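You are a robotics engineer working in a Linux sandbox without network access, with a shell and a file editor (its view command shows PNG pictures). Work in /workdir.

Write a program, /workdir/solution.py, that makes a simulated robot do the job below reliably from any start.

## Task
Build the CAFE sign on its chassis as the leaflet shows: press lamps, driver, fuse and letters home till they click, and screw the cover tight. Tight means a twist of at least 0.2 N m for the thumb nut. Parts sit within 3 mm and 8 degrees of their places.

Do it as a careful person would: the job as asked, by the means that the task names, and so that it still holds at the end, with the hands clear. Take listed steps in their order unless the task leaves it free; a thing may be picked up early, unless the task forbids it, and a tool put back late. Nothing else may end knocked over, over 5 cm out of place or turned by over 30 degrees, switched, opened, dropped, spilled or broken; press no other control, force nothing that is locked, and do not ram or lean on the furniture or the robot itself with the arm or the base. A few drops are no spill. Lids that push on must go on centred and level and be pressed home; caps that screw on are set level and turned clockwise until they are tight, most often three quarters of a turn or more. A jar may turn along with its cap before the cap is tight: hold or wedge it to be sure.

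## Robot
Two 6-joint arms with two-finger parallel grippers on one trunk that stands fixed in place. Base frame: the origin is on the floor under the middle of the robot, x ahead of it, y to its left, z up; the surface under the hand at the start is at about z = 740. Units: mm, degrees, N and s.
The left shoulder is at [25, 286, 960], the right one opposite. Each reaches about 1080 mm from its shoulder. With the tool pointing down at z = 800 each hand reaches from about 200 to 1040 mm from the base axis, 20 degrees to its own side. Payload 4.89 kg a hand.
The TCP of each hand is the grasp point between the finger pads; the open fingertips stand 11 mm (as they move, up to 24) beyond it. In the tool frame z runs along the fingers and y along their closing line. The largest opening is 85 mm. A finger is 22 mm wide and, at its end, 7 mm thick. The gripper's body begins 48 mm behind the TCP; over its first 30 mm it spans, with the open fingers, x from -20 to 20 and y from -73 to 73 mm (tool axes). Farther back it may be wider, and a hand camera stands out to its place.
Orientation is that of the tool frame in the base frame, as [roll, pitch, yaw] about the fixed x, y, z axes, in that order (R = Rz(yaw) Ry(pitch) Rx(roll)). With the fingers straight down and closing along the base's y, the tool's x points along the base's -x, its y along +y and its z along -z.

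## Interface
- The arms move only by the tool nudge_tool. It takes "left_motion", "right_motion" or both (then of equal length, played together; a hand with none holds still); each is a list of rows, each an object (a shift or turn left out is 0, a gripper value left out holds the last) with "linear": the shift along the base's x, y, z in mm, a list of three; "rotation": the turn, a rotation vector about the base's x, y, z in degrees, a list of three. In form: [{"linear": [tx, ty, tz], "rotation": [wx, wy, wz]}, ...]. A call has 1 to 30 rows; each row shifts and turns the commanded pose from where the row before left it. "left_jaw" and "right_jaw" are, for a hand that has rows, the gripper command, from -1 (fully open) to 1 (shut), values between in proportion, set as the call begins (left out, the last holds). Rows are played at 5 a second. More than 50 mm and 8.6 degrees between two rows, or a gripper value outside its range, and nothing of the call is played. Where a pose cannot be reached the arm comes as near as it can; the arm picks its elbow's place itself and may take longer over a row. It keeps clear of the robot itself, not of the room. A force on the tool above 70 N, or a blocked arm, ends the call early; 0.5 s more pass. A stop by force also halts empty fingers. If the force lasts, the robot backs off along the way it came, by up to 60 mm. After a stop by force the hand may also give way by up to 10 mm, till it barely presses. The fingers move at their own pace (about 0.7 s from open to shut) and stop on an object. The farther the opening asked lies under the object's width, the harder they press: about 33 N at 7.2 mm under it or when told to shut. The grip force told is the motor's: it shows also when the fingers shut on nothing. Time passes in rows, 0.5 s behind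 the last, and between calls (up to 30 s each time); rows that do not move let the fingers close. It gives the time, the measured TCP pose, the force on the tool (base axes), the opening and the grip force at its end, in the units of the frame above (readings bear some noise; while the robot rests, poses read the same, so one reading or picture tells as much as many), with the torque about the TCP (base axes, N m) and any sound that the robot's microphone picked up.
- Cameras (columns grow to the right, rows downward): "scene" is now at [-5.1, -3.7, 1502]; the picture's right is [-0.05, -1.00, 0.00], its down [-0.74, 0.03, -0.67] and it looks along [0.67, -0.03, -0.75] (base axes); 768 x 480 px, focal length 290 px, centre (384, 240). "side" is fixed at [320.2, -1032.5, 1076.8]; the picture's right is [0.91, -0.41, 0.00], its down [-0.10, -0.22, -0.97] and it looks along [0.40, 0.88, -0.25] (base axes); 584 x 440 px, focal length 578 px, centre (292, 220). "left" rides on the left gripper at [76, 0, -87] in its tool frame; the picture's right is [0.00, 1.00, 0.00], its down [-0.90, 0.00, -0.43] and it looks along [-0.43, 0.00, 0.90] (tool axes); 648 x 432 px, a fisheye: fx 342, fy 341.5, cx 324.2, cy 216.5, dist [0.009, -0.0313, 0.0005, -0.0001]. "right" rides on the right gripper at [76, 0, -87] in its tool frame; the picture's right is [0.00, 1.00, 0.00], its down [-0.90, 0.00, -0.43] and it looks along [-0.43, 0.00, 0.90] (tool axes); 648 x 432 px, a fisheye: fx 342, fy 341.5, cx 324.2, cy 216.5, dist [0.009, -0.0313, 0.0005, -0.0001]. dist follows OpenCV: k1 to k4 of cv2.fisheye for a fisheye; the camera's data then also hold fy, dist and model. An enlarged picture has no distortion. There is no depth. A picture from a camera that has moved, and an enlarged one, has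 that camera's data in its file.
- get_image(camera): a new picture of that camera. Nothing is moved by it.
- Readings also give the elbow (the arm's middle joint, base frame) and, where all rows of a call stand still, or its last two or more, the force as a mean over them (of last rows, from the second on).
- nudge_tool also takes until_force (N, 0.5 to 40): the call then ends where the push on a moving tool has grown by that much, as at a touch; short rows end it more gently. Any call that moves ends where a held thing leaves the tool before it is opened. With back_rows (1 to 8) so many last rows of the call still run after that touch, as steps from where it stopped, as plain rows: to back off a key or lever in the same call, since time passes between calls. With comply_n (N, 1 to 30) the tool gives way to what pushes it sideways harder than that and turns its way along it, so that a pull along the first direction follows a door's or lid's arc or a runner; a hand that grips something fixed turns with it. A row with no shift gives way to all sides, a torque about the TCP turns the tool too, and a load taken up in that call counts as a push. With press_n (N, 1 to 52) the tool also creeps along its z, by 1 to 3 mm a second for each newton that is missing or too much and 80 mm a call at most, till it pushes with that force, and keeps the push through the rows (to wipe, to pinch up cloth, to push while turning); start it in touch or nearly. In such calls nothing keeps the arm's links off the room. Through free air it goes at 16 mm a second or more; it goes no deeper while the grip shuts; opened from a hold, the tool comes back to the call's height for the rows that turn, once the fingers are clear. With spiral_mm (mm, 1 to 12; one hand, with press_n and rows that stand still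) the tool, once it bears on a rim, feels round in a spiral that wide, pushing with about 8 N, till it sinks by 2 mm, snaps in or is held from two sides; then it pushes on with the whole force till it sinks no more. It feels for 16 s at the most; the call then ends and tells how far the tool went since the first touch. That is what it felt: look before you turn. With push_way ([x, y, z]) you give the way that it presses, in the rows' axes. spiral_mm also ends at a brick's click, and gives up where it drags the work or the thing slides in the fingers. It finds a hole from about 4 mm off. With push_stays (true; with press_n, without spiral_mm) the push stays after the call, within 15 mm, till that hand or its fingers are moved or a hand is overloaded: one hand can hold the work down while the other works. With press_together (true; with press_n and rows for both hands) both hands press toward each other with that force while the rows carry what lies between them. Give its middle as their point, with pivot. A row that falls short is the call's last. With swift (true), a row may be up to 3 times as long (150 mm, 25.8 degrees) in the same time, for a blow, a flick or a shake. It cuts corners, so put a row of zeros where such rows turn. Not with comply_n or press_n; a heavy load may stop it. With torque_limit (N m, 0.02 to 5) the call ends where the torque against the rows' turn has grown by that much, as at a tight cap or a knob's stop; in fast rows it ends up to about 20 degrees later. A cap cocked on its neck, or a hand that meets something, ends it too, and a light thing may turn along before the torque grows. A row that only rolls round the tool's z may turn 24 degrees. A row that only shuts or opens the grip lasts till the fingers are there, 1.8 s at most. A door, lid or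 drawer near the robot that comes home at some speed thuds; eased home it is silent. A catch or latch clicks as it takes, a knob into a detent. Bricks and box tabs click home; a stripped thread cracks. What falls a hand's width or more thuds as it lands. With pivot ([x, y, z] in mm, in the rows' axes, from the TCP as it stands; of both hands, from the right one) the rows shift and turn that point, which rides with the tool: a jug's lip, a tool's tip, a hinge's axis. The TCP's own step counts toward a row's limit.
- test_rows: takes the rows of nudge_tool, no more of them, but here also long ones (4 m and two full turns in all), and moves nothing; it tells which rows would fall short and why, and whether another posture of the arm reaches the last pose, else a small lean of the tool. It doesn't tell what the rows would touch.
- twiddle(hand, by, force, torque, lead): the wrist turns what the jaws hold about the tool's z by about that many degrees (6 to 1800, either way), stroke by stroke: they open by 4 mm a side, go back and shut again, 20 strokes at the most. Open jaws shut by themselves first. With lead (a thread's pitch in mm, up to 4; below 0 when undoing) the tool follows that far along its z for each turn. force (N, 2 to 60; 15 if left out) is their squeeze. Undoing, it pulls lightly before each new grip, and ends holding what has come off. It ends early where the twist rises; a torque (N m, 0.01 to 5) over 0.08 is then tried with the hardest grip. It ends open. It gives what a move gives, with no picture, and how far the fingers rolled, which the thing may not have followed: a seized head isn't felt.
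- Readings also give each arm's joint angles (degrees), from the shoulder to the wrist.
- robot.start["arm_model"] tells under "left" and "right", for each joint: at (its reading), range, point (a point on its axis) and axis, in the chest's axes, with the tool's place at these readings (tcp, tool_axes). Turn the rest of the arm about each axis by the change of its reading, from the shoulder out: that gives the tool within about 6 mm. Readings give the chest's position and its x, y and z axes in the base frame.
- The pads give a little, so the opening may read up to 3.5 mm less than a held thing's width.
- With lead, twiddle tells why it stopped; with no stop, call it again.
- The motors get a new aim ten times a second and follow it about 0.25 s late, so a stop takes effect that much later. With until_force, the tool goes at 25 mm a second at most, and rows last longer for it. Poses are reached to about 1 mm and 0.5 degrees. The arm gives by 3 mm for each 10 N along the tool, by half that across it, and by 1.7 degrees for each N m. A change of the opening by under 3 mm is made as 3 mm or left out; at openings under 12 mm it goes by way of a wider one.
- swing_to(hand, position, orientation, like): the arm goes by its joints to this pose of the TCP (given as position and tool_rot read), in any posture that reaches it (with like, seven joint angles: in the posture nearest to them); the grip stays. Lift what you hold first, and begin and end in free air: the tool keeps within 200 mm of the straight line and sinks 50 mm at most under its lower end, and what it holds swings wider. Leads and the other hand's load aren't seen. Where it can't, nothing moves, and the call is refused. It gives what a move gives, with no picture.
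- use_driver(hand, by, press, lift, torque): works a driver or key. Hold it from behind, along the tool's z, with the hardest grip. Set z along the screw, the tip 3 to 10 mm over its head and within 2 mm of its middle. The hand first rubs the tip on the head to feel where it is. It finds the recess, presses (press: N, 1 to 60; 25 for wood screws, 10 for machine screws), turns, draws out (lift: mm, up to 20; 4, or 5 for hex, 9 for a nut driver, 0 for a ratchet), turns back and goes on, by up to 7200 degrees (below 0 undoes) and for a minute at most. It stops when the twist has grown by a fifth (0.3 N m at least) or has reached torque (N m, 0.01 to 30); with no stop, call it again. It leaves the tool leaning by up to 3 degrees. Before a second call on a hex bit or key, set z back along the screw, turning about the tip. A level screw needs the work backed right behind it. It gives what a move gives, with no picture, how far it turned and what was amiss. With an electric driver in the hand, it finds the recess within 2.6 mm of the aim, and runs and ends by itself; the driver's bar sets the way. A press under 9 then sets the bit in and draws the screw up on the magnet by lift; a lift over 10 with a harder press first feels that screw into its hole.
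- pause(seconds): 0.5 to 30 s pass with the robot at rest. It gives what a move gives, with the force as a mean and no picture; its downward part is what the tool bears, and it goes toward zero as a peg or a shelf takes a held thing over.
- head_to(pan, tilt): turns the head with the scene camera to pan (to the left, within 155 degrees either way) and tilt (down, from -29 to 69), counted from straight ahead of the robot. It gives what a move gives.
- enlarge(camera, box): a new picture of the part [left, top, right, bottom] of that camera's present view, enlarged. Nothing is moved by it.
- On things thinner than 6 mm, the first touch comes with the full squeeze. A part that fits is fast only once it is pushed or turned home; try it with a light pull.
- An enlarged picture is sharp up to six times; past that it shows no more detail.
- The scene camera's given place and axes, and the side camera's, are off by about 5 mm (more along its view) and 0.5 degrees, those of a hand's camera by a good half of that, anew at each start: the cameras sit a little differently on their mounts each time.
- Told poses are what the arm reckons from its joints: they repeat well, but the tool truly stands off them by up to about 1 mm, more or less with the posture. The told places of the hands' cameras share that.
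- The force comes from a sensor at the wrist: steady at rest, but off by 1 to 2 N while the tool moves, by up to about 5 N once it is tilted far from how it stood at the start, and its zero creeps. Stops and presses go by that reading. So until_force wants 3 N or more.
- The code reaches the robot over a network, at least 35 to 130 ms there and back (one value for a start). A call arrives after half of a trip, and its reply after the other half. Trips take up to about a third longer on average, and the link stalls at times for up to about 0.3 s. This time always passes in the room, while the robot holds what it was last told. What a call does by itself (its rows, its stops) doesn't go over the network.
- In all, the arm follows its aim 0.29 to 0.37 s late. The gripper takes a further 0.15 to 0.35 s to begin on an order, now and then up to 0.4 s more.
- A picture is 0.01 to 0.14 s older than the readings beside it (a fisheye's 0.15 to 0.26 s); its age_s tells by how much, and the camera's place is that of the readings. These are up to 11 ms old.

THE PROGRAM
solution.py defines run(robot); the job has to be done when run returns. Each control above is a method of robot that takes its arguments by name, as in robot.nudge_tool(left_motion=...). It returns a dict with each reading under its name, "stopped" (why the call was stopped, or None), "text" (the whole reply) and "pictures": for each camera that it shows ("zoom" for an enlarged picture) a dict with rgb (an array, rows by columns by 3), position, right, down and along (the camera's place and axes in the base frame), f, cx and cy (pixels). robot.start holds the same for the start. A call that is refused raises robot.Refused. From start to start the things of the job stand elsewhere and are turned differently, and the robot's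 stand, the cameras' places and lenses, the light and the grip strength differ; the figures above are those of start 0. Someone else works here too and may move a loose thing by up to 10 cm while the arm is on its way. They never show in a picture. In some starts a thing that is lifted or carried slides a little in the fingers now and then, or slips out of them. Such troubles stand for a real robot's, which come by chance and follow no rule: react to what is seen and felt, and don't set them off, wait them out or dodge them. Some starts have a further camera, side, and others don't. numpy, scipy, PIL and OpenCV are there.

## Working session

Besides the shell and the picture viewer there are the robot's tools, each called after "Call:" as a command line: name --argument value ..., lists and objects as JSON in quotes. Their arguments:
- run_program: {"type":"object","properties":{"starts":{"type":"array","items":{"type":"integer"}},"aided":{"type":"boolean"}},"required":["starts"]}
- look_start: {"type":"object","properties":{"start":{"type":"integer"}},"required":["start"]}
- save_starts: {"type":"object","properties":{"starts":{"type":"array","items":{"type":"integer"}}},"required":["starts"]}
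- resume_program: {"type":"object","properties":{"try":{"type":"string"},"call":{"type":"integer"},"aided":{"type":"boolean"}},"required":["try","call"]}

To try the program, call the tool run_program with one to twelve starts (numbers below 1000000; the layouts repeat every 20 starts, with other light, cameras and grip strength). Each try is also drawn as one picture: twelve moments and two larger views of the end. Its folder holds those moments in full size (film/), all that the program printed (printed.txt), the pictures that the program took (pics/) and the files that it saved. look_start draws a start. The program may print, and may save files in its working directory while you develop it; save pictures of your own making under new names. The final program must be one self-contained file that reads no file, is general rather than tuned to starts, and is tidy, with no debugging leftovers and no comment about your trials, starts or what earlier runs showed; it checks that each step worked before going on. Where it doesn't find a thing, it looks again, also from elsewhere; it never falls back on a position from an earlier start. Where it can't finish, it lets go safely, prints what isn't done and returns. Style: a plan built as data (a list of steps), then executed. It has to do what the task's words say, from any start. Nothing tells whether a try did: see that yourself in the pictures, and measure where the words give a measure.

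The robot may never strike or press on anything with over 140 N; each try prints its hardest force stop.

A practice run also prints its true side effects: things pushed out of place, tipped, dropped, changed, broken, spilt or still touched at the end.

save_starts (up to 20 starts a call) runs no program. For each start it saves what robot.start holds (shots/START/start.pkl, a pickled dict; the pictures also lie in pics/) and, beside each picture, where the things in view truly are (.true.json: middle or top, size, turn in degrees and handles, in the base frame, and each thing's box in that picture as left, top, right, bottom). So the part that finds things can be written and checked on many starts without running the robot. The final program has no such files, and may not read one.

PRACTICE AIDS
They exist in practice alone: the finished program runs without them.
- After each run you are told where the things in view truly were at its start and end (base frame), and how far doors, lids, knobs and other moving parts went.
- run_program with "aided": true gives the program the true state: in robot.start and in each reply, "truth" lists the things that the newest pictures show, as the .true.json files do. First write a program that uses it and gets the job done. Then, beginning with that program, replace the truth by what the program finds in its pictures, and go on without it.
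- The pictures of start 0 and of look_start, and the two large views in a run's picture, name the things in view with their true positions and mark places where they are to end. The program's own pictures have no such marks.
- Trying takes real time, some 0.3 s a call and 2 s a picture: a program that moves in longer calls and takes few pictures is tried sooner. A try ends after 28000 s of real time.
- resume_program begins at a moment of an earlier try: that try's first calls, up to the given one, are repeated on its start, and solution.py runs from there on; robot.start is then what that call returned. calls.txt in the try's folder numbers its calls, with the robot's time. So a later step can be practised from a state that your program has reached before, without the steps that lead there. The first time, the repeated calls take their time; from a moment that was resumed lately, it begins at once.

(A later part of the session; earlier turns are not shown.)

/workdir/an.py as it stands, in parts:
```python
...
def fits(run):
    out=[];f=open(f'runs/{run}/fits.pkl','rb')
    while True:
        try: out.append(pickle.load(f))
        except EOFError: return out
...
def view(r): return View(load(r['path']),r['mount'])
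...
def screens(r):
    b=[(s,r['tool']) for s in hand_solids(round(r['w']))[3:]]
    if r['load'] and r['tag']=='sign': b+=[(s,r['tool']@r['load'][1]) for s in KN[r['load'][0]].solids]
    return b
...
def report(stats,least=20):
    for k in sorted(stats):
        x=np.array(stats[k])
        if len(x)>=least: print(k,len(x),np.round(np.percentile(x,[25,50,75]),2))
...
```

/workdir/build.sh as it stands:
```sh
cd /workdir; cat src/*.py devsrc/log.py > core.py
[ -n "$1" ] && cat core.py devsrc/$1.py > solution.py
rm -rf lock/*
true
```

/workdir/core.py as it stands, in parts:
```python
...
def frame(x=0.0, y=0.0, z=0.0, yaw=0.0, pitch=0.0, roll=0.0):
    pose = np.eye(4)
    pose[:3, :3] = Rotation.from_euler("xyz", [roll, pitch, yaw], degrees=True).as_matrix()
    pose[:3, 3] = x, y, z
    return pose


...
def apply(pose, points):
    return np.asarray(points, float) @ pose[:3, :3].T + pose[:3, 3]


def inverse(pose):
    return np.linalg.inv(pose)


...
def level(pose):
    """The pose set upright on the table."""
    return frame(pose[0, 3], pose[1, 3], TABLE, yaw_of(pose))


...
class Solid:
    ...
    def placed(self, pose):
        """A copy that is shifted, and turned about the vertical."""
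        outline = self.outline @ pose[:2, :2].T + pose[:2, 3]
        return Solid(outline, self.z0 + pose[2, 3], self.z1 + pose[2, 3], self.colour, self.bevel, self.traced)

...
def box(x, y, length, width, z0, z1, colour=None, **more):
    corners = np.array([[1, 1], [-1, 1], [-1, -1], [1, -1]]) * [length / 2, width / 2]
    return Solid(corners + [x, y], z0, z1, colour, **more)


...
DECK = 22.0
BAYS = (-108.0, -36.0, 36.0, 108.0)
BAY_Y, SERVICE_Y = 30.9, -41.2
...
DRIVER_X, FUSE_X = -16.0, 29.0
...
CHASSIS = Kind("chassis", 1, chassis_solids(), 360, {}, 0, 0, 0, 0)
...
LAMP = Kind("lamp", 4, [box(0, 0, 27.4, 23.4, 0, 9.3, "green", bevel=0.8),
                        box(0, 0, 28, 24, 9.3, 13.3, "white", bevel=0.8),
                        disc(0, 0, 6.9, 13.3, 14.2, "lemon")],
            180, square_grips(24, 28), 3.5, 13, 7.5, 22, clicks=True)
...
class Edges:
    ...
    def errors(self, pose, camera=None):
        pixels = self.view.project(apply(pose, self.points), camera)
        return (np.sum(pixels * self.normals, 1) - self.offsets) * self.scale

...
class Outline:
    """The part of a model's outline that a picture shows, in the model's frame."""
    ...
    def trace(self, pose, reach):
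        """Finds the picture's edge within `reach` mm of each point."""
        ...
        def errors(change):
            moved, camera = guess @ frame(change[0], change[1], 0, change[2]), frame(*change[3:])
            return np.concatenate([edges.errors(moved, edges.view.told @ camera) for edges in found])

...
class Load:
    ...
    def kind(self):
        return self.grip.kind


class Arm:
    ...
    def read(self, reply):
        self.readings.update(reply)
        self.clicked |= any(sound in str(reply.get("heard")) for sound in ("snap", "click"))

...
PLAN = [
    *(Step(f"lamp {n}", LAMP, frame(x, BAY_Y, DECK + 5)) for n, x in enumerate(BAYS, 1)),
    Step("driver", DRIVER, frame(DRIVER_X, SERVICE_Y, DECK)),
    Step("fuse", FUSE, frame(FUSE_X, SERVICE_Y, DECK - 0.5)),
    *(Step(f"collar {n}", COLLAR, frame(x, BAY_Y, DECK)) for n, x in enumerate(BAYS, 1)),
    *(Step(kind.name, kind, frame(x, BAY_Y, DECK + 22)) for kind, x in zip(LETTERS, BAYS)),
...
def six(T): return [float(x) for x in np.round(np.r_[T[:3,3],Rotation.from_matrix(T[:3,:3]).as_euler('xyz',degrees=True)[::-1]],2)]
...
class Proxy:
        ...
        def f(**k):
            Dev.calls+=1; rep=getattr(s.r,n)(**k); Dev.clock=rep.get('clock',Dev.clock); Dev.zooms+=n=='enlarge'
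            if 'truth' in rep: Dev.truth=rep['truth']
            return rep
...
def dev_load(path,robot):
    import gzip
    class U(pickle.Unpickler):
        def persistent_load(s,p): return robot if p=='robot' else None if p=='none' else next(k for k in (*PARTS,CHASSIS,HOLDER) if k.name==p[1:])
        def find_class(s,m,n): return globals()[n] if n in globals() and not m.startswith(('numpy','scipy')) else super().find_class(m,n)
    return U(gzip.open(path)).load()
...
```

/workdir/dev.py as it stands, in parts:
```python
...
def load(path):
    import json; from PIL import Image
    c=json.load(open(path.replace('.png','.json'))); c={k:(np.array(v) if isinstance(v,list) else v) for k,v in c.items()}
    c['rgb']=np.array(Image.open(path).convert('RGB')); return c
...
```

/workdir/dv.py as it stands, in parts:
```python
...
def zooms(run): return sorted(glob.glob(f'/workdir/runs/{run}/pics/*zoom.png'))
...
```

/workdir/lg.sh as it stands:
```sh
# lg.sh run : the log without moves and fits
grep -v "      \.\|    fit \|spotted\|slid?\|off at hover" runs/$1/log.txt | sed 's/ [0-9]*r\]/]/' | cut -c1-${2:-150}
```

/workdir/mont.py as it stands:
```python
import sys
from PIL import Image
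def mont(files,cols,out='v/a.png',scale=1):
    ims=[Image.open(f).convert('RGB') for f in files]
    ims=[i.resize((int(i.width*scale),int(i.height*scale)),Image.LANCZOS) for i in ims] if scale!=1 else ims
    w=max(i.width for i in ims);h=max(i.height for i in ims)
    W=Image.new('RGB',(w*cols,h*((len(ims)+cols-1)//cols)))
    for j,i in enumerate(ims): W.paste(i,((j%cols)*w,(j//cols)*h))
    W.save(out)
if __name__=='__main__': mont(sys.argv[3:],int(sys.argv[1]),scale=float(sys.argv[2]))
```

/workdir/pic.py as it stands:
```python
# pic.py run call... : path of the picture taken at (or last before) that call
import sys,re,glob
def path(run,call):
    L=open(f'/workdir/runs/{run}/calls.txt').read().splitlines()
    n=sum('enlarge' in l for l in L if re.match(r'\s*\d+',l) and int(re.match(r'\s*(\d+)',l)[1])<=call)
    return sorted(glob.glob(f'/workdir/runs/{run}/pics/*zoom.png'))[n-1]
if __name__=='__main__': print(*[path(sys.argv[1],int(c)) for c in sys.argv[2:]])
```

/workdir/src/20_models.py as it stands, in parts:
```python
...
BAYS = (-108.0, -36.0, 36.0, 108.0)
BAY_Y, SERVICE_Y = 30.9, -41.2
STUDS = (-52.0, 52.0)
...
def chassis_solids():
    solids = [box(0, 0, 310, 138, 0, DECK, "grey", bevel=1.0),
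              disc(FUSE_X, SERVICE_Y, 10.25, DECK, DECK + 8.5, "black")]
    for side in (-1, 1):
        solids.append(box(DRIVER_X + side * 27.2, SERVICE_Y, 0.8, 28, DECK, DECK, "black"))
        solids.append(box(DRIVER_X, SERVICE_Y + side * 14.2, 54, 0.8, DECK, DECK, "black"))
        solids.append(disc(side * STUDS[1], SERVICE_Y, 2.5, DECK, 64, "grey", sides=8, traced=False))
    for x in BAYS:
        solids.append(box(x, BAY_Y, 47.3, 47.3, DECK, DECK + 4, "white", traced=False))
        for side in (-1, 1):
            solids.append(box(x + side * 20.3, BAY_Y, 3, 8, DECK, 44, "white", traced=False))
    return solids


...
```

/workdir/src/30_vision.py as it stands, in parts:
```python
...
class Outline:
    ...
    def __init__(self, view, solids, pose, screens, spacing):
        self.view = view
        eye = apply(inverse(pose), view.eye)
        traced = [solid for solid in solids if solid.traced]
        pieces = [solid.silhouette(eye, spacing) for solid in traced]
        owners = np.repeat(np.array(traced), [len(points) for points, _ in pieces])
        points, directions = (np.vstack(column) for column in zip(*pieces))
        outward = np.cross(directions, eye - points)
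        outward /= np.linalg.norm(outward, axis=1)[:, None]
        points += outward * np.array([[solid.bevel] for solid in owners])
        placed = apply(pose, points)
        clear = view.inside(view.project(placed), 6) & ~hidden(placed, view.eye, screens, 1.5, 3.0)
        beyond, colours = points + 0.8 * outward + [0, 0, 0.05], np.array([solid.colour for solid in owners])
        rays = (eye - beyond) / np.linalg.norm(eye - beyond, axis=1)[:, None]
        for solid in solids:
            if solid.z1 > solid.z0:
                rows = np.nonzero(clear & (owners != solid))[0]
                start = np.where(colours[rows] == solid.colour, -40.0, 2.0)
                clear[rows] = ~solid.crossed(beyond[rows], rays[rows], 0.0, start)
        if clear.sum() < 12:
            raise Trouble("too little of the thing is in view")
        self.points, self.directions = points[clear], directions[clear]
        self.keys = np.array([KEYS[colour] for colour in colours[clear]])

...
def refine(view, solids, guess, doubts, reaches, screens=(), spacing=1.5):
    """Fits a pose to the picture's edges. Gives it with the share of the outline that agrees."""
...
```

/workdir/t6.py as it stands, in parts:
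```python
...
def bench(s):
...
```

View /workdir/v/a.png

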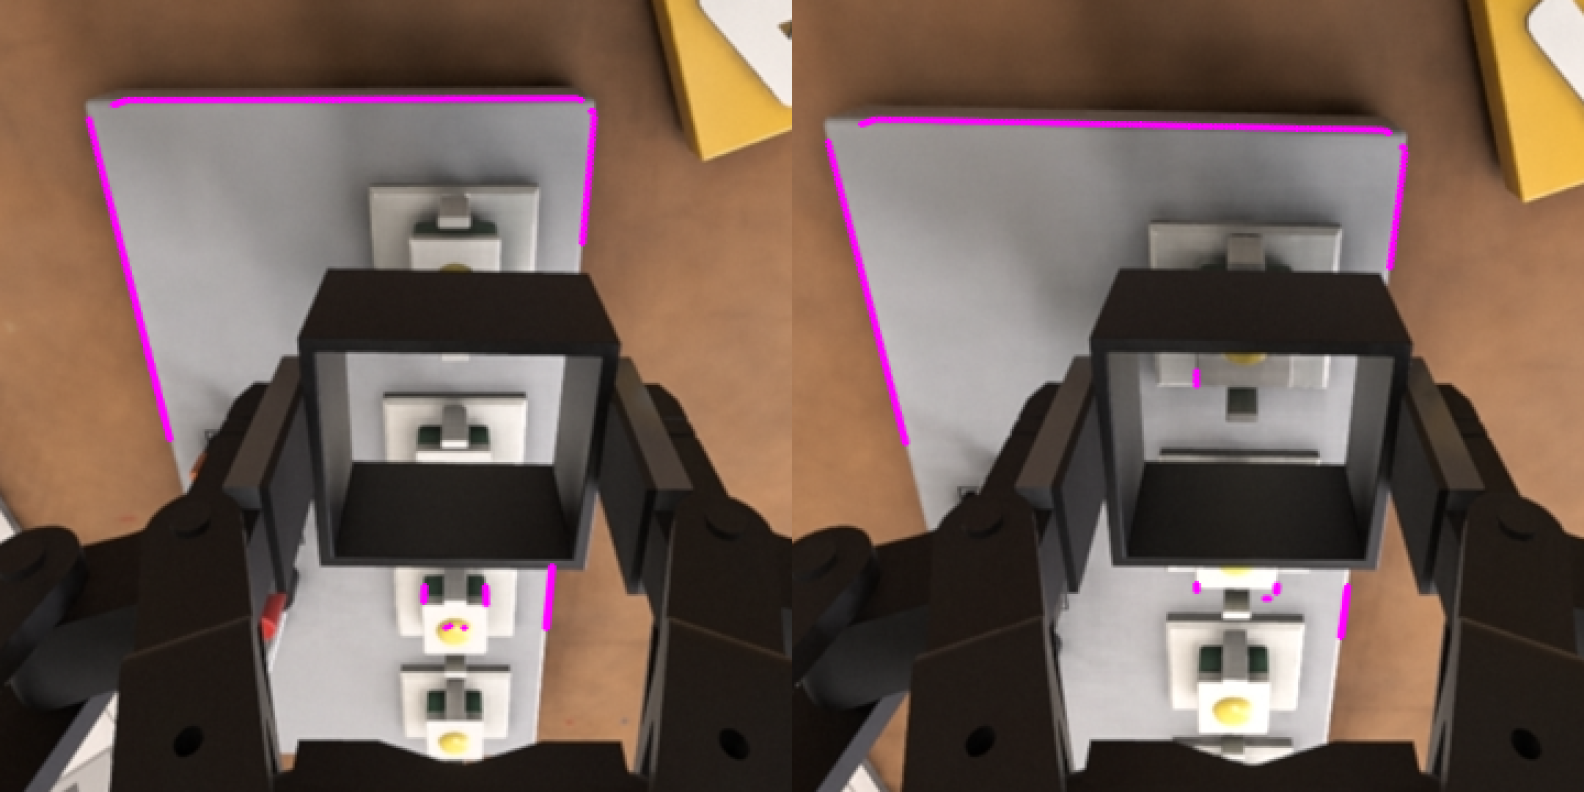

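```bash
cd /workdir; cat > t19.py <<'E'
from an import *
run='014_start209'; Z=zooms(run)
r=[r for r in fits(run) if r['n']==44 and r['tag']=='sign'][0]; r['path']=Z[44]; v=view(r)
c=v.rgb[244:268,220:260].mean(1); print(np.c_[c,-.7*c[:,0]+c[:,2],60*np.log((c[:,2]+10)/(c[:,0]+10))].round().astype(int).T)
c=v.rgb[294:312,320:332].mean(1); print(c.round().astype(int).T)
E
python3 t19.py
```

```text
[[ 71  69  66  64  62  70  84  88  89  93  95 103 120 133 141 146 147 147 147 146 146 146 146 145]
 [ 49  48  46  45  43  52  67  71  72  78  82  93 114 127 136 142 142 142 142 142 142 141 141 141]
 [ 34  33  32  31  30  40  56  60  62  68  74  87 109 123 133 139 139 139 139 139 139 139 138 138]
 [-16 -15 -15 -14 -13  -9  -3  -2   0   3   7  15  24  30  34  36  37  37  37  37  37  37  36  36]
 [-36 -36 -36 -36 -35 -28 -22 -20 -19 -17 -14  -9  -6  -4  -3  -3  -3  -3  -3  -3  -3  -3  -3  -3]]
[[ 86  83  79  74  69  67  70  72  82  96 101  99  71  77  98 100 100 102]
 [ 84  82  77  72  68  65  67  68  77  91  96  94  65  71  91  93  92  94]
 [ 84  81  76  71  66  63  64  64  72  85  89  88  60  64  83  84  83  85]]
```

```bash
cd /workdir; python3 - <<'E'
p='src/30_vision.py'; s=open(p).read()
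s=s.replace('''        beyond, colours = points + 0.8 * outward + [0, 0, 0.05], np.array([solid.colour for solid in owners])
''','''        beyond, colours = points + 0.8 * outward + [0, 0, 0.05], np.array([solid.colour for solid in owners])
        tall = np.array([solid.z1 > solid.z0 for solid in owners])
''').replace("np.where(colours[rows] == solid.colour, -40.0, 2.0)","np.where(tall[rows] & (colours[rows] == solid.colour), -40.0, 2.0)")
open(p,'w').write(s)
E
sh build.sh; cat > t20.py <<'E'
# variants of the chassis model on recorded hover views
from an import *
import copy
def variants(S):
    body=copy.copy(S[0]); body.traced=False
    top=box(0,0,309.4,137.4,DECK-.3,DECK-.3,'grey'); topw=box(0,0,309.4,137.4,DECK-.3,DECK-.3,'white')
    pads=[box(x,BAY_Y,47,47,DECK+4,DECK+4,'white') for x in BAYS]
    return dict(A=S,B=[body,topw]+S[1:]+pads,C=S+[topw]+pads,D=S+[top]+pads,P=[body]+S[1:]+pads)
out=collections.defaultdict(list); rng=np.random.default_rng(0)
for run in sys.argv[1:]:
    Z=zooms(run); st=sorted((int(f[6:-3]),f) for f in os.listdir('runs/'+run) if f.startswith('state')); cache_={}
    F=fits(run)
    for r,nx in zip(F,F[1:]):
        if r['tag']!='sign' or nx['n']==r['n'] or not r['load']: continue
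        r['path']=Z[r['n']]; f=[f for c,f in st if c<r['call']]
        if f and f[-1] not in cache_: cache_[f[-1]]=dev_load(f'runs/{run}/'+f[-1],None).bench.sign.kind.solids[len(CHASSIS.solids):]
        S=CHASSIS.solids+(cache_[f[-1]] if f else []); v=view(r); G=level(r['pose'])@frame(*rng.normal(0,1.5,2)); res={}
        for k,M in variants(S).items():
            try: p,q=refine(v,M,G,[4,4,1.2,1.5,.3,.3],(5,2.5,1.2,.8),screens(r),2.0)
            except Trouble: p,q=G,0
            res[k]=np.r_[apply(inverse(p),r['tool'][:3,3]),q]
        out['all'].append((run,r['n'],r['load'][0],res))
pickle.dump(out['all'],open(f'/tmp/v_{sys.argv[1]}.pkl','wb'))
E
python3 t20.py 014_start204 014_start206 014_start207 014_start208 & python3 t20.py 014_start209 014_start210 014_start211 014_start212; wait; cat > t21.py <<'E'
import pickle,glob,numpy as np
np.set_printoptions(suppress=True,precision=2,linewidth=160)
D=sum((pickle.load(open(f,'rb')) for f in glob.glob('/tmp/v_*.pkl')),[]); K=list(D[0][3])
for k in K:
    d=np.array([r[3][k]-np.r_[r[3]['C'][:3],0] for r in D]); print(k,len(d),'mean',d.mean(0),'std',d.std(0),'n>1',np.sum(np.hypot(d[:,0],d[:,1])>1),'qmin',np.percentile(d[:,3],[0,5]))
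for r in D:
    x=np.array([r[3][k] for k in K[:4]])
    if np.ptp(x[:,:2],axis=0).max()>.9: print(r[0][-3:],r[1],r[2],*[(r[3][k]-np.r_[r[3]['C'][:3],0]).round(1) for k in K])
E
python3 t21.py | head -50
```

```text
A 130 mean [-0.16  0.02  0.01  0.85] std [1.03 0.21 0.18 0.09] n>1 14 qmin [0.43 0.71]
B 130 mean [ 0.43  0.03 -0.11  0.86] std [1.35 0.11 0.14 0.09] n>1 21 qmin [0.65 0.71]
C 130 mean [0.   0.   0.   0.82] std [0.   0.   0.   0.11] n>1 0 qmin [0.59 0.61]
D 130 mean [-0.   -0.01 -0.03  0.81] std [0.04 0.03 0.03 0.11] n>1 0 qmin [0.58 0.61]
P 130 mean [ 0.26 -0.07 -0.05  0.81] std [1.14 0.24 0.49 0.11] n>1 27 qmin [0.46 0.61]
209 13 lamp [-0.   0.   0.1  0.9] [ 4.4  0.1 -0.2  1. ] [0.  0.  0.  0.7] [ 0.  -0.  -0.   0.7] [ 4.  -0.  -0.3  0.7]
209 15 lamp [-0.   0.   0.1  0.9] [ 4.4  0.1 -0.3  1. ] [0.  0.  0.  0.6] [ 0.  -0.  -0.   0.6] [ 2.  -0.2  0.9  0.9]
209 44 collar [-3.7  0.3 -0.2  0.8] [ 0.4  0.2 -0.2  0.9] [0.  0.  0.  0.8] [ 0.2 -0.1  0.   0.8] [ 0.2  0.2 -0.   0.7]
209 46 collar [-3.8  0.4 -0.2  0.8] [ 0.4  0.2 -0.1  0.9] [0.  0.  0.  0.8] [ 0.  -0.1 -0.   0.8] [-0.3  0.3  0.6  0.7]
209 48 collar [ 0.   0.3 -0.1  0.8] [ 3.8  0.  -0.1  0.9] [0.  0.  0.  0.6] [-0.  -0.  -0.   0.6] [ 3.  -0.3  0.8  0.6]
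209 50 collar [ 0.1  0.3 -0.2  0.8] [ 4.2  0.1 -0.2  0.9] [0.  0.  0.  0.6] [-0.  -0.  -0.   0.6] [ 3.7 -0.2  0.2  0.6]
209 57 collar [-3.4 -0.3  0.9  0.5] [ 0.3  0.2 -0.3  0.9] [0.  0.  0.  0.8] [-0.  -0.  -0.   0.8] [-0.8 -0.2  0.8  0.7]
209 59 collar [ 0.1  0.2 -0.1  0.8] [ 3.4  0.1 -0.1  0.8] [0.  0.  0.  0.6] [ 0.  -0.  -0.   0.6] [ 2.7 -0.1  0.6  0.7]
209 61 collar [-3.6  0.3 -0.2  0.7] [ 0.3  0.1 -0.2  0.9] [0.  0.  0.  0.9] [ 0.1 -0.1  0.   0.8] [ 0.1  0.2 -0.   0.8]
209 63 collar [-3.1  0.3 -0.1  0.7] [ 0.3  0.1 -0.2  0.9] [0.  0.  0.  0.8] [ 0.1 -0.1  0.   0.8] [-0.4 -0.   0.3  0.7]
209 70 collar [-2.   0.7  1.4  0.4] [ 0.4  0.2 -0.3  0.9] [0.  0.  0.  0.8] [ 0.1 -0.1  0.   0.8] [0.  0.3 0.1 0.7]
209 72 collar [ 0.   0.2 -0.1  0.8] [ 3.5  0.1 -0.2  0.9] [0.  0.  0.  0.6] [ 0.  -0.  -0.   0.6] [ 2.8 -0.1  0.4  0.7]
209 74 collar [ 0.   0.2 -0.   0.7] [ 3.6 -0.  -0.1  0.9] [0.  0.  0.  0.6] [-0.  -0.  -0.   0.6] [ 3.4 -0.2  0.2  0.8]
209 76 collar [-3.4  0.3 -0.2  0.7] [ 0.3  0.2 -0.3  0.9] [0.  0.  0.  0.8] [ 0.  -0.  -0.   0.8] [ 0.1  0.3 -0.1  0.8]
209 83 collar [ 0.1  0.3 -0.1  0.7] [ 4.2  0.1 -0.1  0.9] [0.  0.  0.  0.6] [-0.  -0.  -0.   0.6] [ 3.3 -0.2  0.8  0.6]
209 85 collar [-3.6  0.3 -0.2  0.8] [ 0.4  0.2 -0.3  0.9] [0.  0.  0.  0.8] [ 0.  -0.  -0.   0.8] [-0.3 -0.1  0.3  0.6]
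209 87 collar [ 0.1  0.3 -0.1  0.8] [ 3.7  0.  -0.1  0.8] [0.  0.  0.  0.6] [ 0.  -0.  -0.   0.6] [ 1.7 -0.5  1.8  0.7]
209 89 collar [ 0.   0.2 -0.   0.8] [ 3.9  0.  -0.2  0.9] [0.  0.  0.  0.6] [-0.  -0.  -0.   0.6] [2.7 0.3 1.1 0.6]
209 96 collar [ 0.   0.2 -0.1  0.7] [ 3.6 -0.  -0.1  0.9] [0.  0.  0.  0.6] [-0.  -0.  -0.   0.6] [ 3.  -0.3  0.6  0.6]
209 98 collar [ 0.1  0.3 -0.2  0.8] [ 3.7  0.1 -0.2  0.9] [0.  0.  0.  0.6] [-0.  -0.  -0.   0.6] [ 2.  -0.3  1.4  0.6]
209 100 collar [-0.1  0.2 -0.   0.8] [ 3.2 -0.1 -0.1  0.8] [0.  0.  0.  0.6] [-0.  -0.  -0.   0.6] [ 2.7 -0.1  0.4  0.7]
209 102 collar [-0.   0.2 -0.1  0.7] [ 3.6 -0.  -0.1  0.9] [0.  0.  0.  0.6] [-0.  -0.  -0.1  0.6] [ 3.  -0.2  0.7  0.6]
210 11 lamp [-1.2  0.1  0.1  1. ] [-0.   0.  -0.1  1. ] [0.  0.  0.  0.8] [ 0.   0.  -0.   0.8] [-0.  -0.1 -0.4  1. ]
211 11 lamp [-0.3  0.1 -0.1  1. ] [ 0.9  0.1 -0.3  1. ] [0.  0.  0.  0.8] [-0.   0.  -0.   0.8] [ 1.1  0.  -0.9  1. ]
211 13 lamp [-0.1  0.1 -0.   1. ] [ 1.1  0.2 -0.4  1. ] [0.  0.  0.  0.7] [-0.  -0.  -0.   0.7] [ 1.3  0.  -0.8  1. ]
211 25 lamp [-0.   0.2 -0.   0.7] [-4.9 -0.  -0.2  0.9] [0.  0.  0.  0.6] [-0.  -0.  -0.   0.6] [-5.1 -0.  -0.7  0.9]
211 27 lamp [ 3.7  0.2 -0.1  0.7] [-0.7  0.1 -0.3  0.9] [0.  0.  0.  0.8] [-0.  -0.  -0.   0.8] [-1.   0.1 -0.8  0.9]
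211 47 collar [-0.2  0.1  0.   0.9] [ 1.1  0.3 -0.6  0.9] [0.  0.  0.  0.7] [ 0.  -0.  -0.   0.7] [ 1.1  0.1 -0.7  0.7]
211 84 nut [ 0.1 -0.9  0.   1. ] [-0.1  0.  -0.3  0.8] [0.  0.  0.  0.8] [-0.1  0.1 -0.1  0.7] [ 0.1 -0.6 -0.2  1. ]
211 88 nut [ 0.1 -1.  -0.1  0.9] [-0.   0.1 -0.1  0.7] [0.  0.  0.  0.6] [-0.   0.1 -0.   0.6] [ 0.2 -1.1  0.1  0.9]
212 11 lamp [-0.2  0.2 -0.1  1. ] [ 0.9  0.1 -0.3  1. ] [0.  0.  0.  0.8] [-0.  -0.  -0.   0.8] [ 1.1  0.  -0.8  1. ]
212 54 collar [-0.1  0.1  0.   0.9] [ 0.9  0.3 -0.4  0.9] [0.  0.  0.  0.7] [ 0.  -0.  -0.   0.7] [ 1.2  0.2 -0.9  0.7]
212 67 collar [ 3.9 -0.1  0.1  0.7] [-0.2  0.1 -0.2  0.9] [0.  0.  0.  0.9] [-0.  -0.   0.   0.8] [-0.   0.1 -0.1  0.7]
212 71 letter C [-1.1 -0.4  0.3  0.9] [ 0.  -0.  -0.2  0.7] [0.  0.  0.  0.7] [ 0.1  0.1 -0.1  0.7] [-1.1 -0.2  0.2  0.8]
204 15 lamp [-0.2  0.   0.   1. ] [ 0.9 -0.  -0.1  1. ] [0.  0.  0.  0.7] [-0.  -0.  -0.   0.7] [ 0.9 -0.1 -0.4  1. ]
204 39 collar [-0.8 -0.2  0.3  0.9] [ 2.8  0.1 -0.2  0.7] [0.  0.  0.  0.7] [ 0.1  0.  -0.1  0.7] [ 0.5 -0.  -0.7  0.8]
206 13 lamp [-0.1  0.2 -0.1  0.9] [ 1.2  0.2 -0.4  1. ] [0.  0.  0.  0.7] [-0.  -0.  -0.   0.7] [ 1.3  0.  -1.   1. ]
207 13 lamp [-0.3  0.2 -0.   1. ] [ 1.   0.2 -0.4  1. ] [0.  0.  0.  0.7] [-0.  -0.  -0.   0.7] [ 1.1  0.  -0.9  1. ]
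207 53 collar [-0.9 -0.2  0.3  1. ] [ 0.1  0.  -0.2  0.9] [0.  0.  0.  0.8] [ 0.1  0.  -0.1  0.8] [ 0.2 -0.  -0.5  0.8]
208 23 lamp [ 4.   0.1 -0.1  0.7] [-0.4 -0.1 -0.2  0.8] [0.  0.  0.  0.8] [-0.2  0.  -0.   0.8] [-1.1 -0.  -0.9  0.8]
208 69 letter E [0.1 0.1 0.1 0.6] [-3.8  0.6 -0.4  0.8] [0.  0.  0.  0.6] [ 0.1 -0.   0.   0.6] [-3.3  0.6  0.6  0.8]
```

```bash
cd /workdir; cat > t22.py <<'E'
from an import *
import copy
L,W,Z_,P=map(float,sys.argv[1:5])
def model(S):
    body=copy.copy(S[0]); body.traced=False
    return [body,box(0,0,L,W,Z_,Z_,'white')]+S[1:]+[box(x,BAY_Y,P,P,DECK+4,DECK+4,'white') for x in BAYS]
G=collections.defaultdict(list); Q=[]
for run in sys.argv[5:]:
    Z=zooms(run); st=sorted((int(f[6:-3]),f) for f in os.listdir('runs/'+run) if f.startswith('state')); cache_={}
    for r in fits(run):
        if r['tag']!='sign' or not r['load'] or r['load'][0] not in ('lamp','driver','fuse'): continue
        r['path']=Z[r['n']]; n=sum(c<r['call'] for c,f in st)
        S=CHASSIS.solids+[s.placed(p.seat) for p in PLAN[:min(n,4)] for s in LAMP.solids]; M=model(S); v=view(r)
        if n>4: M+=[box(DRIVER_X,SERVICE_Y,54,28,DECK,DECK+19,traced=False)]
        p,q=refine(v,M,level(r['pose']),[4,4,1.2,1.5,.3,.3],(5,2.5,1.2,.8),screens(r),2.0); Q.append([*six(p)[2:3],*six(p)[4:],q])
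        eye=apply(inverse(p),v.eye); M[0].traced=True
        e=Outline(v,M,p,screens(r),1.5).trace(p,1.5)
        for x,err in zip(e.points,-e.errors(p)):
            if abs(x[0])>152 or abs(x[1])>66:
                ax=int(abs(x[1])>66); face=(eye[ax]-x[ax])*np.sign(x[ax])>0; ang=(eye[ax]-x[ax])*np.sign(x[ax])/(eye[2]-x[2])
                if x[2]<3: G['foot','uv'[ax],round(ang*4)/4].append(err)
                elif abs(x[2]-Z_)<1e-6: G['top','uv'[ax],round(ang*2+.5)/2-.25].append(err)
            elif abs(x[2]-DECK-4)<1e-6:
                d=x[:2]-[BAYS[np.argmin(np.abs(np.array(BAYS)-x[0]))],BAY_Y]; ax=int(abs(d[1])>abs(d[0])); G['pad','uv'[ax],int(np.sign(d[ax])) if ax else 0,bool((eye[ax]-x[ax])*d[ax]>0)].append(err)
            elif abs(x[2]-DECK)<1e-6:
                d=x[:2]-[DRIVER_X,SERVICE_Y]; ax=int(abs(d[1])/14.2>abs(d[0])/27.2); G['line','uv'[ax],int(np.sign(d[ax])),bool(abs(d[ax])>(27.2,14.2)[ax])].append(err)
report(G,60); print(np.round(np.mean(Q,0),2),np.round(np.std(Q,0),2))
E
python3 t22.py 309.4 137.4 21.7 47 014_start2{04,06,07,08,09,10,11,12}
```

```text
('foot', 'u', 0.25) 2023 [-1.   -0.85 -0.41]
('line', 'u', -1, False) 561 [0.09 0.17 0.62]
('line', 'u', -1, True) 835 [0.   0.08 0.19]
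('line', 'u', 1, False) 849 [0.12 0.27 0.42]
('line', 'u', 1, True) 1393 [-0.02  0.1   0.25]
('line', 'v', -1, False) 1383 [0.06 0.14 0.24]
('line', 'v', -1, True) 1609 [0.13 0.28 0.36]
('line', 'v', 1, False) 1480 [0.3  0.41 0.51]
('line', 'v', 1, True) 1395 [-0.06 -0.    0.08]
('pad', 'u', 0, False) 5164 [0.05 0.15 0.23]
('pad', 'u', 0, True) 6078 [0.11 0.2  0.29]
('pad', 'v', -1, False) 3116 [0.03 0.07 0.13]
('pad', 'v', -1, True) 2515 [0.03 0.06 0.09]
('pad', 'v', 1, False) 5863 [0.14 0.21 0.27]
('top', 'u', -1.25) 465 [-0.11 -0.04  0.01]
('top', 'u', -0.75) 167 [-0.06 -0.    0.03]
('top', 'u', -0.25) 2349 [-0.05 -0.02  0.01]
('top', 'u', 0.25) 2001 [-0.06  0.    0.06]
('top', 'v', -0.75) 11537 [-0.06 -0.02  0.  ]
('top', 'v', -0.25) 8688 [-0.03  0.    0.04]
[740.12  -0.03  -0.06   0.92] [0.44 0.14 0.16 0.05]
```

```bash
cd /workdir; python3 - <<'E'
p='src/20_models.py'; s=open(p).read()
s=s.replace('BAY_Y, SERVICE_Y = 30.9, -41.2','BAY_Y, SERVICE_Y = 31.0, -41.3')
s=s.replace('''    solids = [box(0, 0, 310, 138, 0, DECK, "grey", bevel=1.0),
''','''    """Of the body and the pads only the tops are traced: their sides are often too thin to tell top from foot."""
    solids = [box(0, 0, 309.4, 137.4, DECK - 0.3, DECK - 0.3, "white"), box(0, 0, 310, 138, 0, DECK, "grey", traced=False),
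''')
s=s.replace('box(DRIVER_X + side * 27.2, SERVICE_Y, 0.8, 28,','box(DRIVER_X + side * 27.35, SERVICE_Y, 0.7, 28,').replace('SERVICE_Y + side * 14.2, 54, 0.8,','SERVICE_Y + side * 14.4, 54, 0.7,')
s=s.replace('''        solids.append(box(x, BAY_Y, 47.3, 47.3, DECK, DECK + 4, "white", traced=False))
''','''        solids.append(box(x, BAY_Y, 47.3, 47.3, DECK, DECK + 4, "white", traced=False))
        solids.append(box(x, BAY_Y, 47.3, 47.3, DECK + 4, DECK + 4, "white"))
''')
open(p,'w').write(s)
E
sh build.sh
for r in 207 212; do sh lg.sh 014_start$r 120 | sed -n '/fuse route/,/TROUBLE/p' | head -14; done; sed -n '/fuse route/,/TROUBLE/p' runs/014_start212/log.txt | head -32 | tail -22| cut -c1-220; python3 mont.py 3 0.8 $(python3 pic.py 014_start210 119 124 131 135 136 137)
```

```text
[147 224s] fuse route right 0 0 [850.12, -322.45, 740.0, -0.0, 0.0, 0.0] True [29.0, -41.2, 21.5, 0.0, 0.0, 0.0] 5.1
[160 243s]   touched at [0.66, 0.16, 12.98, 0.17, 0.17, 0.21]
[165 246s]   touched at [0.38, 0.18, 12.69, -0.27, -0.21, -0.08]
[170 250s]   touched at [-0.79, -0.29, 12.74, 0.12, 0.35, -0.08]
[175 253s]   touched at [0.45, 0.44, 13.06, 0.1, -0.45, 0.02]
[176 254s] TROUBLE the fuse does not go into its seat
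[188 269s] fuse route left 330 0 [672.64, 17.5, 740.0, 0.0, 0.0, 0.0] True [29.0, -41.2, 21.5, 30.0, 0.0, 0.0] 4.8
[201 290s]   touched at [-0.09, 0.29, 10.74, 0.04, 0.07, -0.12]
[202 293s]   pushed to [-0.06, 0.34, 10.74, 0.04, 0.02, -0.04] False
[207 297s]   touched at [-0.67, 0.65, 10.51, 0.04, 0.21, 0.05]
[208 301s]   pushed to [-0.59, 0.74, 1.4, 0.04, 0.03, -0.05] True
[210 304s] DONE fuse
[210 304s] collar 1 route left 0 0 [726.61, 320.04, 740.0, 3.95, 0.0, 0.0] True [-108.0, 30.9, 22.0, 0.0, 0.0, 0.0] 0.2
[224 323s]   touched at [-0.21, 0.22, 0.69, 0.11, -0.15, 0.04]
[154 230s] fuse route right 0 0 [869.61, -333.66, 740.0, -0.0, 0.0, 0.0] True [29.0, -41.2, 21.5, 180.0, 0.0, 0.0] 5.1
[168 248s]   touched at [0.36, 0.01, 13.04, -0.16, 0.09, -0.32]
[173 252s]   touched at [-0.41, 0.01, 13.11, 0.3, 0.06, 0.16]
[178 255s]   touched at [0.52, -0.5, 13.19, -0.19, -0.42, 0.06]
[183 258s]   touched at [-0.49, -0.24, 12.98, 0.32, 0.07, -0.33]
[184 259s] TROUBLE the fuse does not go into its seat
[196 273s] fuse route left 330 0 [637.95, -128.93, 740.0, 0.0, 0.0, 0.0] True [29.0, -41.2, 21.5, 30.0, 0.0, 0.0] 5.0
[209 295s]   touched at [-0.06, 0.39, 7.7, 0.04, 0.15, 0.16]
[213 301s]   pushed to [0.02, 0.52, -0.0, 0.04, 0.15, 0.16] True
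[215 303s] DONE fuse
[215 303s] collar 1 route left 270 0 [615.21, -14.18, 740.0, 58.12, 0.0, 0.0] True [-108.0, 30.9, 22.0, 90.0, 0.0, 0.0] 
[229 321s]   touched at [0.44, -0.12, 0.24, -0.01, -0.34, -0.32]
[230 323s]   pushed to [0.34, -0.12, 0.24, -0.01, -0.34, -0.32] False
[232 325s] DONE collar 1
[163 245s 287r]       . r 8 [0.8, 0.3, -37.4] {'force': 5.0} -> [721.5, -56.8, 812.9] [179.7, 0.4, -88.7] F [-0.1, 0.2, 0.3] T [-0.02, -0.01, 0.01] w 13.6  
[164 245s 290r]     fit sign # 37 [0.6, 0.34, 0.46, 0.01, -0.04, -0.11] q 0.94 [761.51, -27.32, 740.46, -89.03, -0.04, -0.11]
[165 245s 292r]   slid? 0.56 0.94
[165 245s 292r]     fit fuse # 38 [-2.11, 0.3, 3.58, -0.0, -2.68, -0.01] q 0.94 
[165 245s 292r]   off at hover [-1.11, 0.34, 19.62, 0.33, -3.11, 0.18]
[166 246s 293r]       . r 2 [0.2, 2.8, -5.7] {} -> [721.9, -54.4, 807.9] [179.7, -2.8, -89.2] F [-0.6, -0.2, 0.6] T [0.03, -0.08, 0.01] w 13.6  
[167 247s 295r]       . r 1 [-0.2, 0.4, -0.7] {} -> [722.0, -53.4, 807.0] [-179.8, -2.8, -89.2] F [-0.4, -0.3, 0.3] T [0.04, -0.06, 0.0] w 13.6  
[168 248s 296r]       . r 11 [-0.3, -0.6, -15.3] {'force': 3.5} -> [721.5, -53.6, 806.2] [-179.8, -2.8, -89.2] F [-0.6, -0.2, 0.8] T [-0.01, -0.04, 0.01] w 13.6 stopped in row 4 (right hand): the force on the tool change
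[168 248s 296r]   touched at [0.36, 0.01, 13.04, -0.16, 0.09, -0.32]
[169 249s 297r]       . r 1 [0.0, 0.0, 4.0] {} -> [721.4, -53.5, 810.2] [-179.8, -2.8, -89.2] F [-0.3, 0.3, -0.5] T [-0.05, -0.03, -0.01] w 13.6  
[170 249s 300r]     fit sign # 39 [0.06, 0.05, 0.3, 0.02, -0.05, -0.13] q 0.94 [761.56, -27.38, 740.3, -89.02, -0.05, -0.13]
[171 249s 302r]     fit fuse # 40 [0.07, -0.14, 0.02, -0.0, -0.02, 0.0] q 0.94 
[171 249s 302r]   off at hover [0.6, 0.05, 17.2, -0.18, 0.06, -0.34]
[172 250s 303r]       . r 1 [0.2, -0.6, -3.2] {} -> [721.8, -54.5, 807.3] [179.7, -2.8, -88.7] F [-0.4, 0.3, 0.3] T [-0.03, -0.06, 0.0] w 13.6  
[173 252s 304r]       . r 11 [-0.2, 0.4, -15.8] {'force': 3.5} -> [721.7, -54.5, 806.1] [179.7, -2.8, -88.7] F [-0.7, 0.0, 0.6] T [0.02, -0.07, 0.0] w 13.6 stopped in row 4 (right hand): the force on the tool changed by 
[173 252s 304r]   touched at [-0.41, 0.01, 13.11, 0.3, 0.06, 0.16]
[174 252s 305r]       . r 1 [0.0, 0.0, 3.9] {} -> [721.5, -54.5, 810.2] [179.7, -2.8, -88.7] F [-0.4, 0.0, -0.6] T [0.0, -0.05, -0.02] w 13.6  
[175 252s 308r]     fit sign # 41 [-0.21, -0.29, 0.31, -0.0, -0.03, -0.13] q 0.94 [761.27, -27.18, 740.31, -89.02, -0.03, -0.13]
[176 252s 310r]     fit fuse # 42 [0.05, 0.12, 0.0, 0.0, -0.0, -0.0] q 0.87 
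[176 252s 310r]   off at hover [-0.55, 0.05, 17.21, 0.3, 0.08, 0.16]
[177 254s 311r]       . r 1 [-0.1, 0.5, -3.2] {} -> [721.7, -53.7, 807.2] [179.7, -2.3, -89.2] F [-0.5, 0.0, 0.0] T [0.01, -0.08, 0.0] w 13.6  
[178 255s 313r]       . r 11 [-0.3, -0.3, -15.7] {'force': 3.5} -> [722.0, -53.7, 806.2] [179.8, -2.3, -89.2] F [-0.5, -0.2, 0.9] T [0.06, -0.08, -0.01] w 13.6 stopped in row 4 (right hand): the force on the tool changed
```

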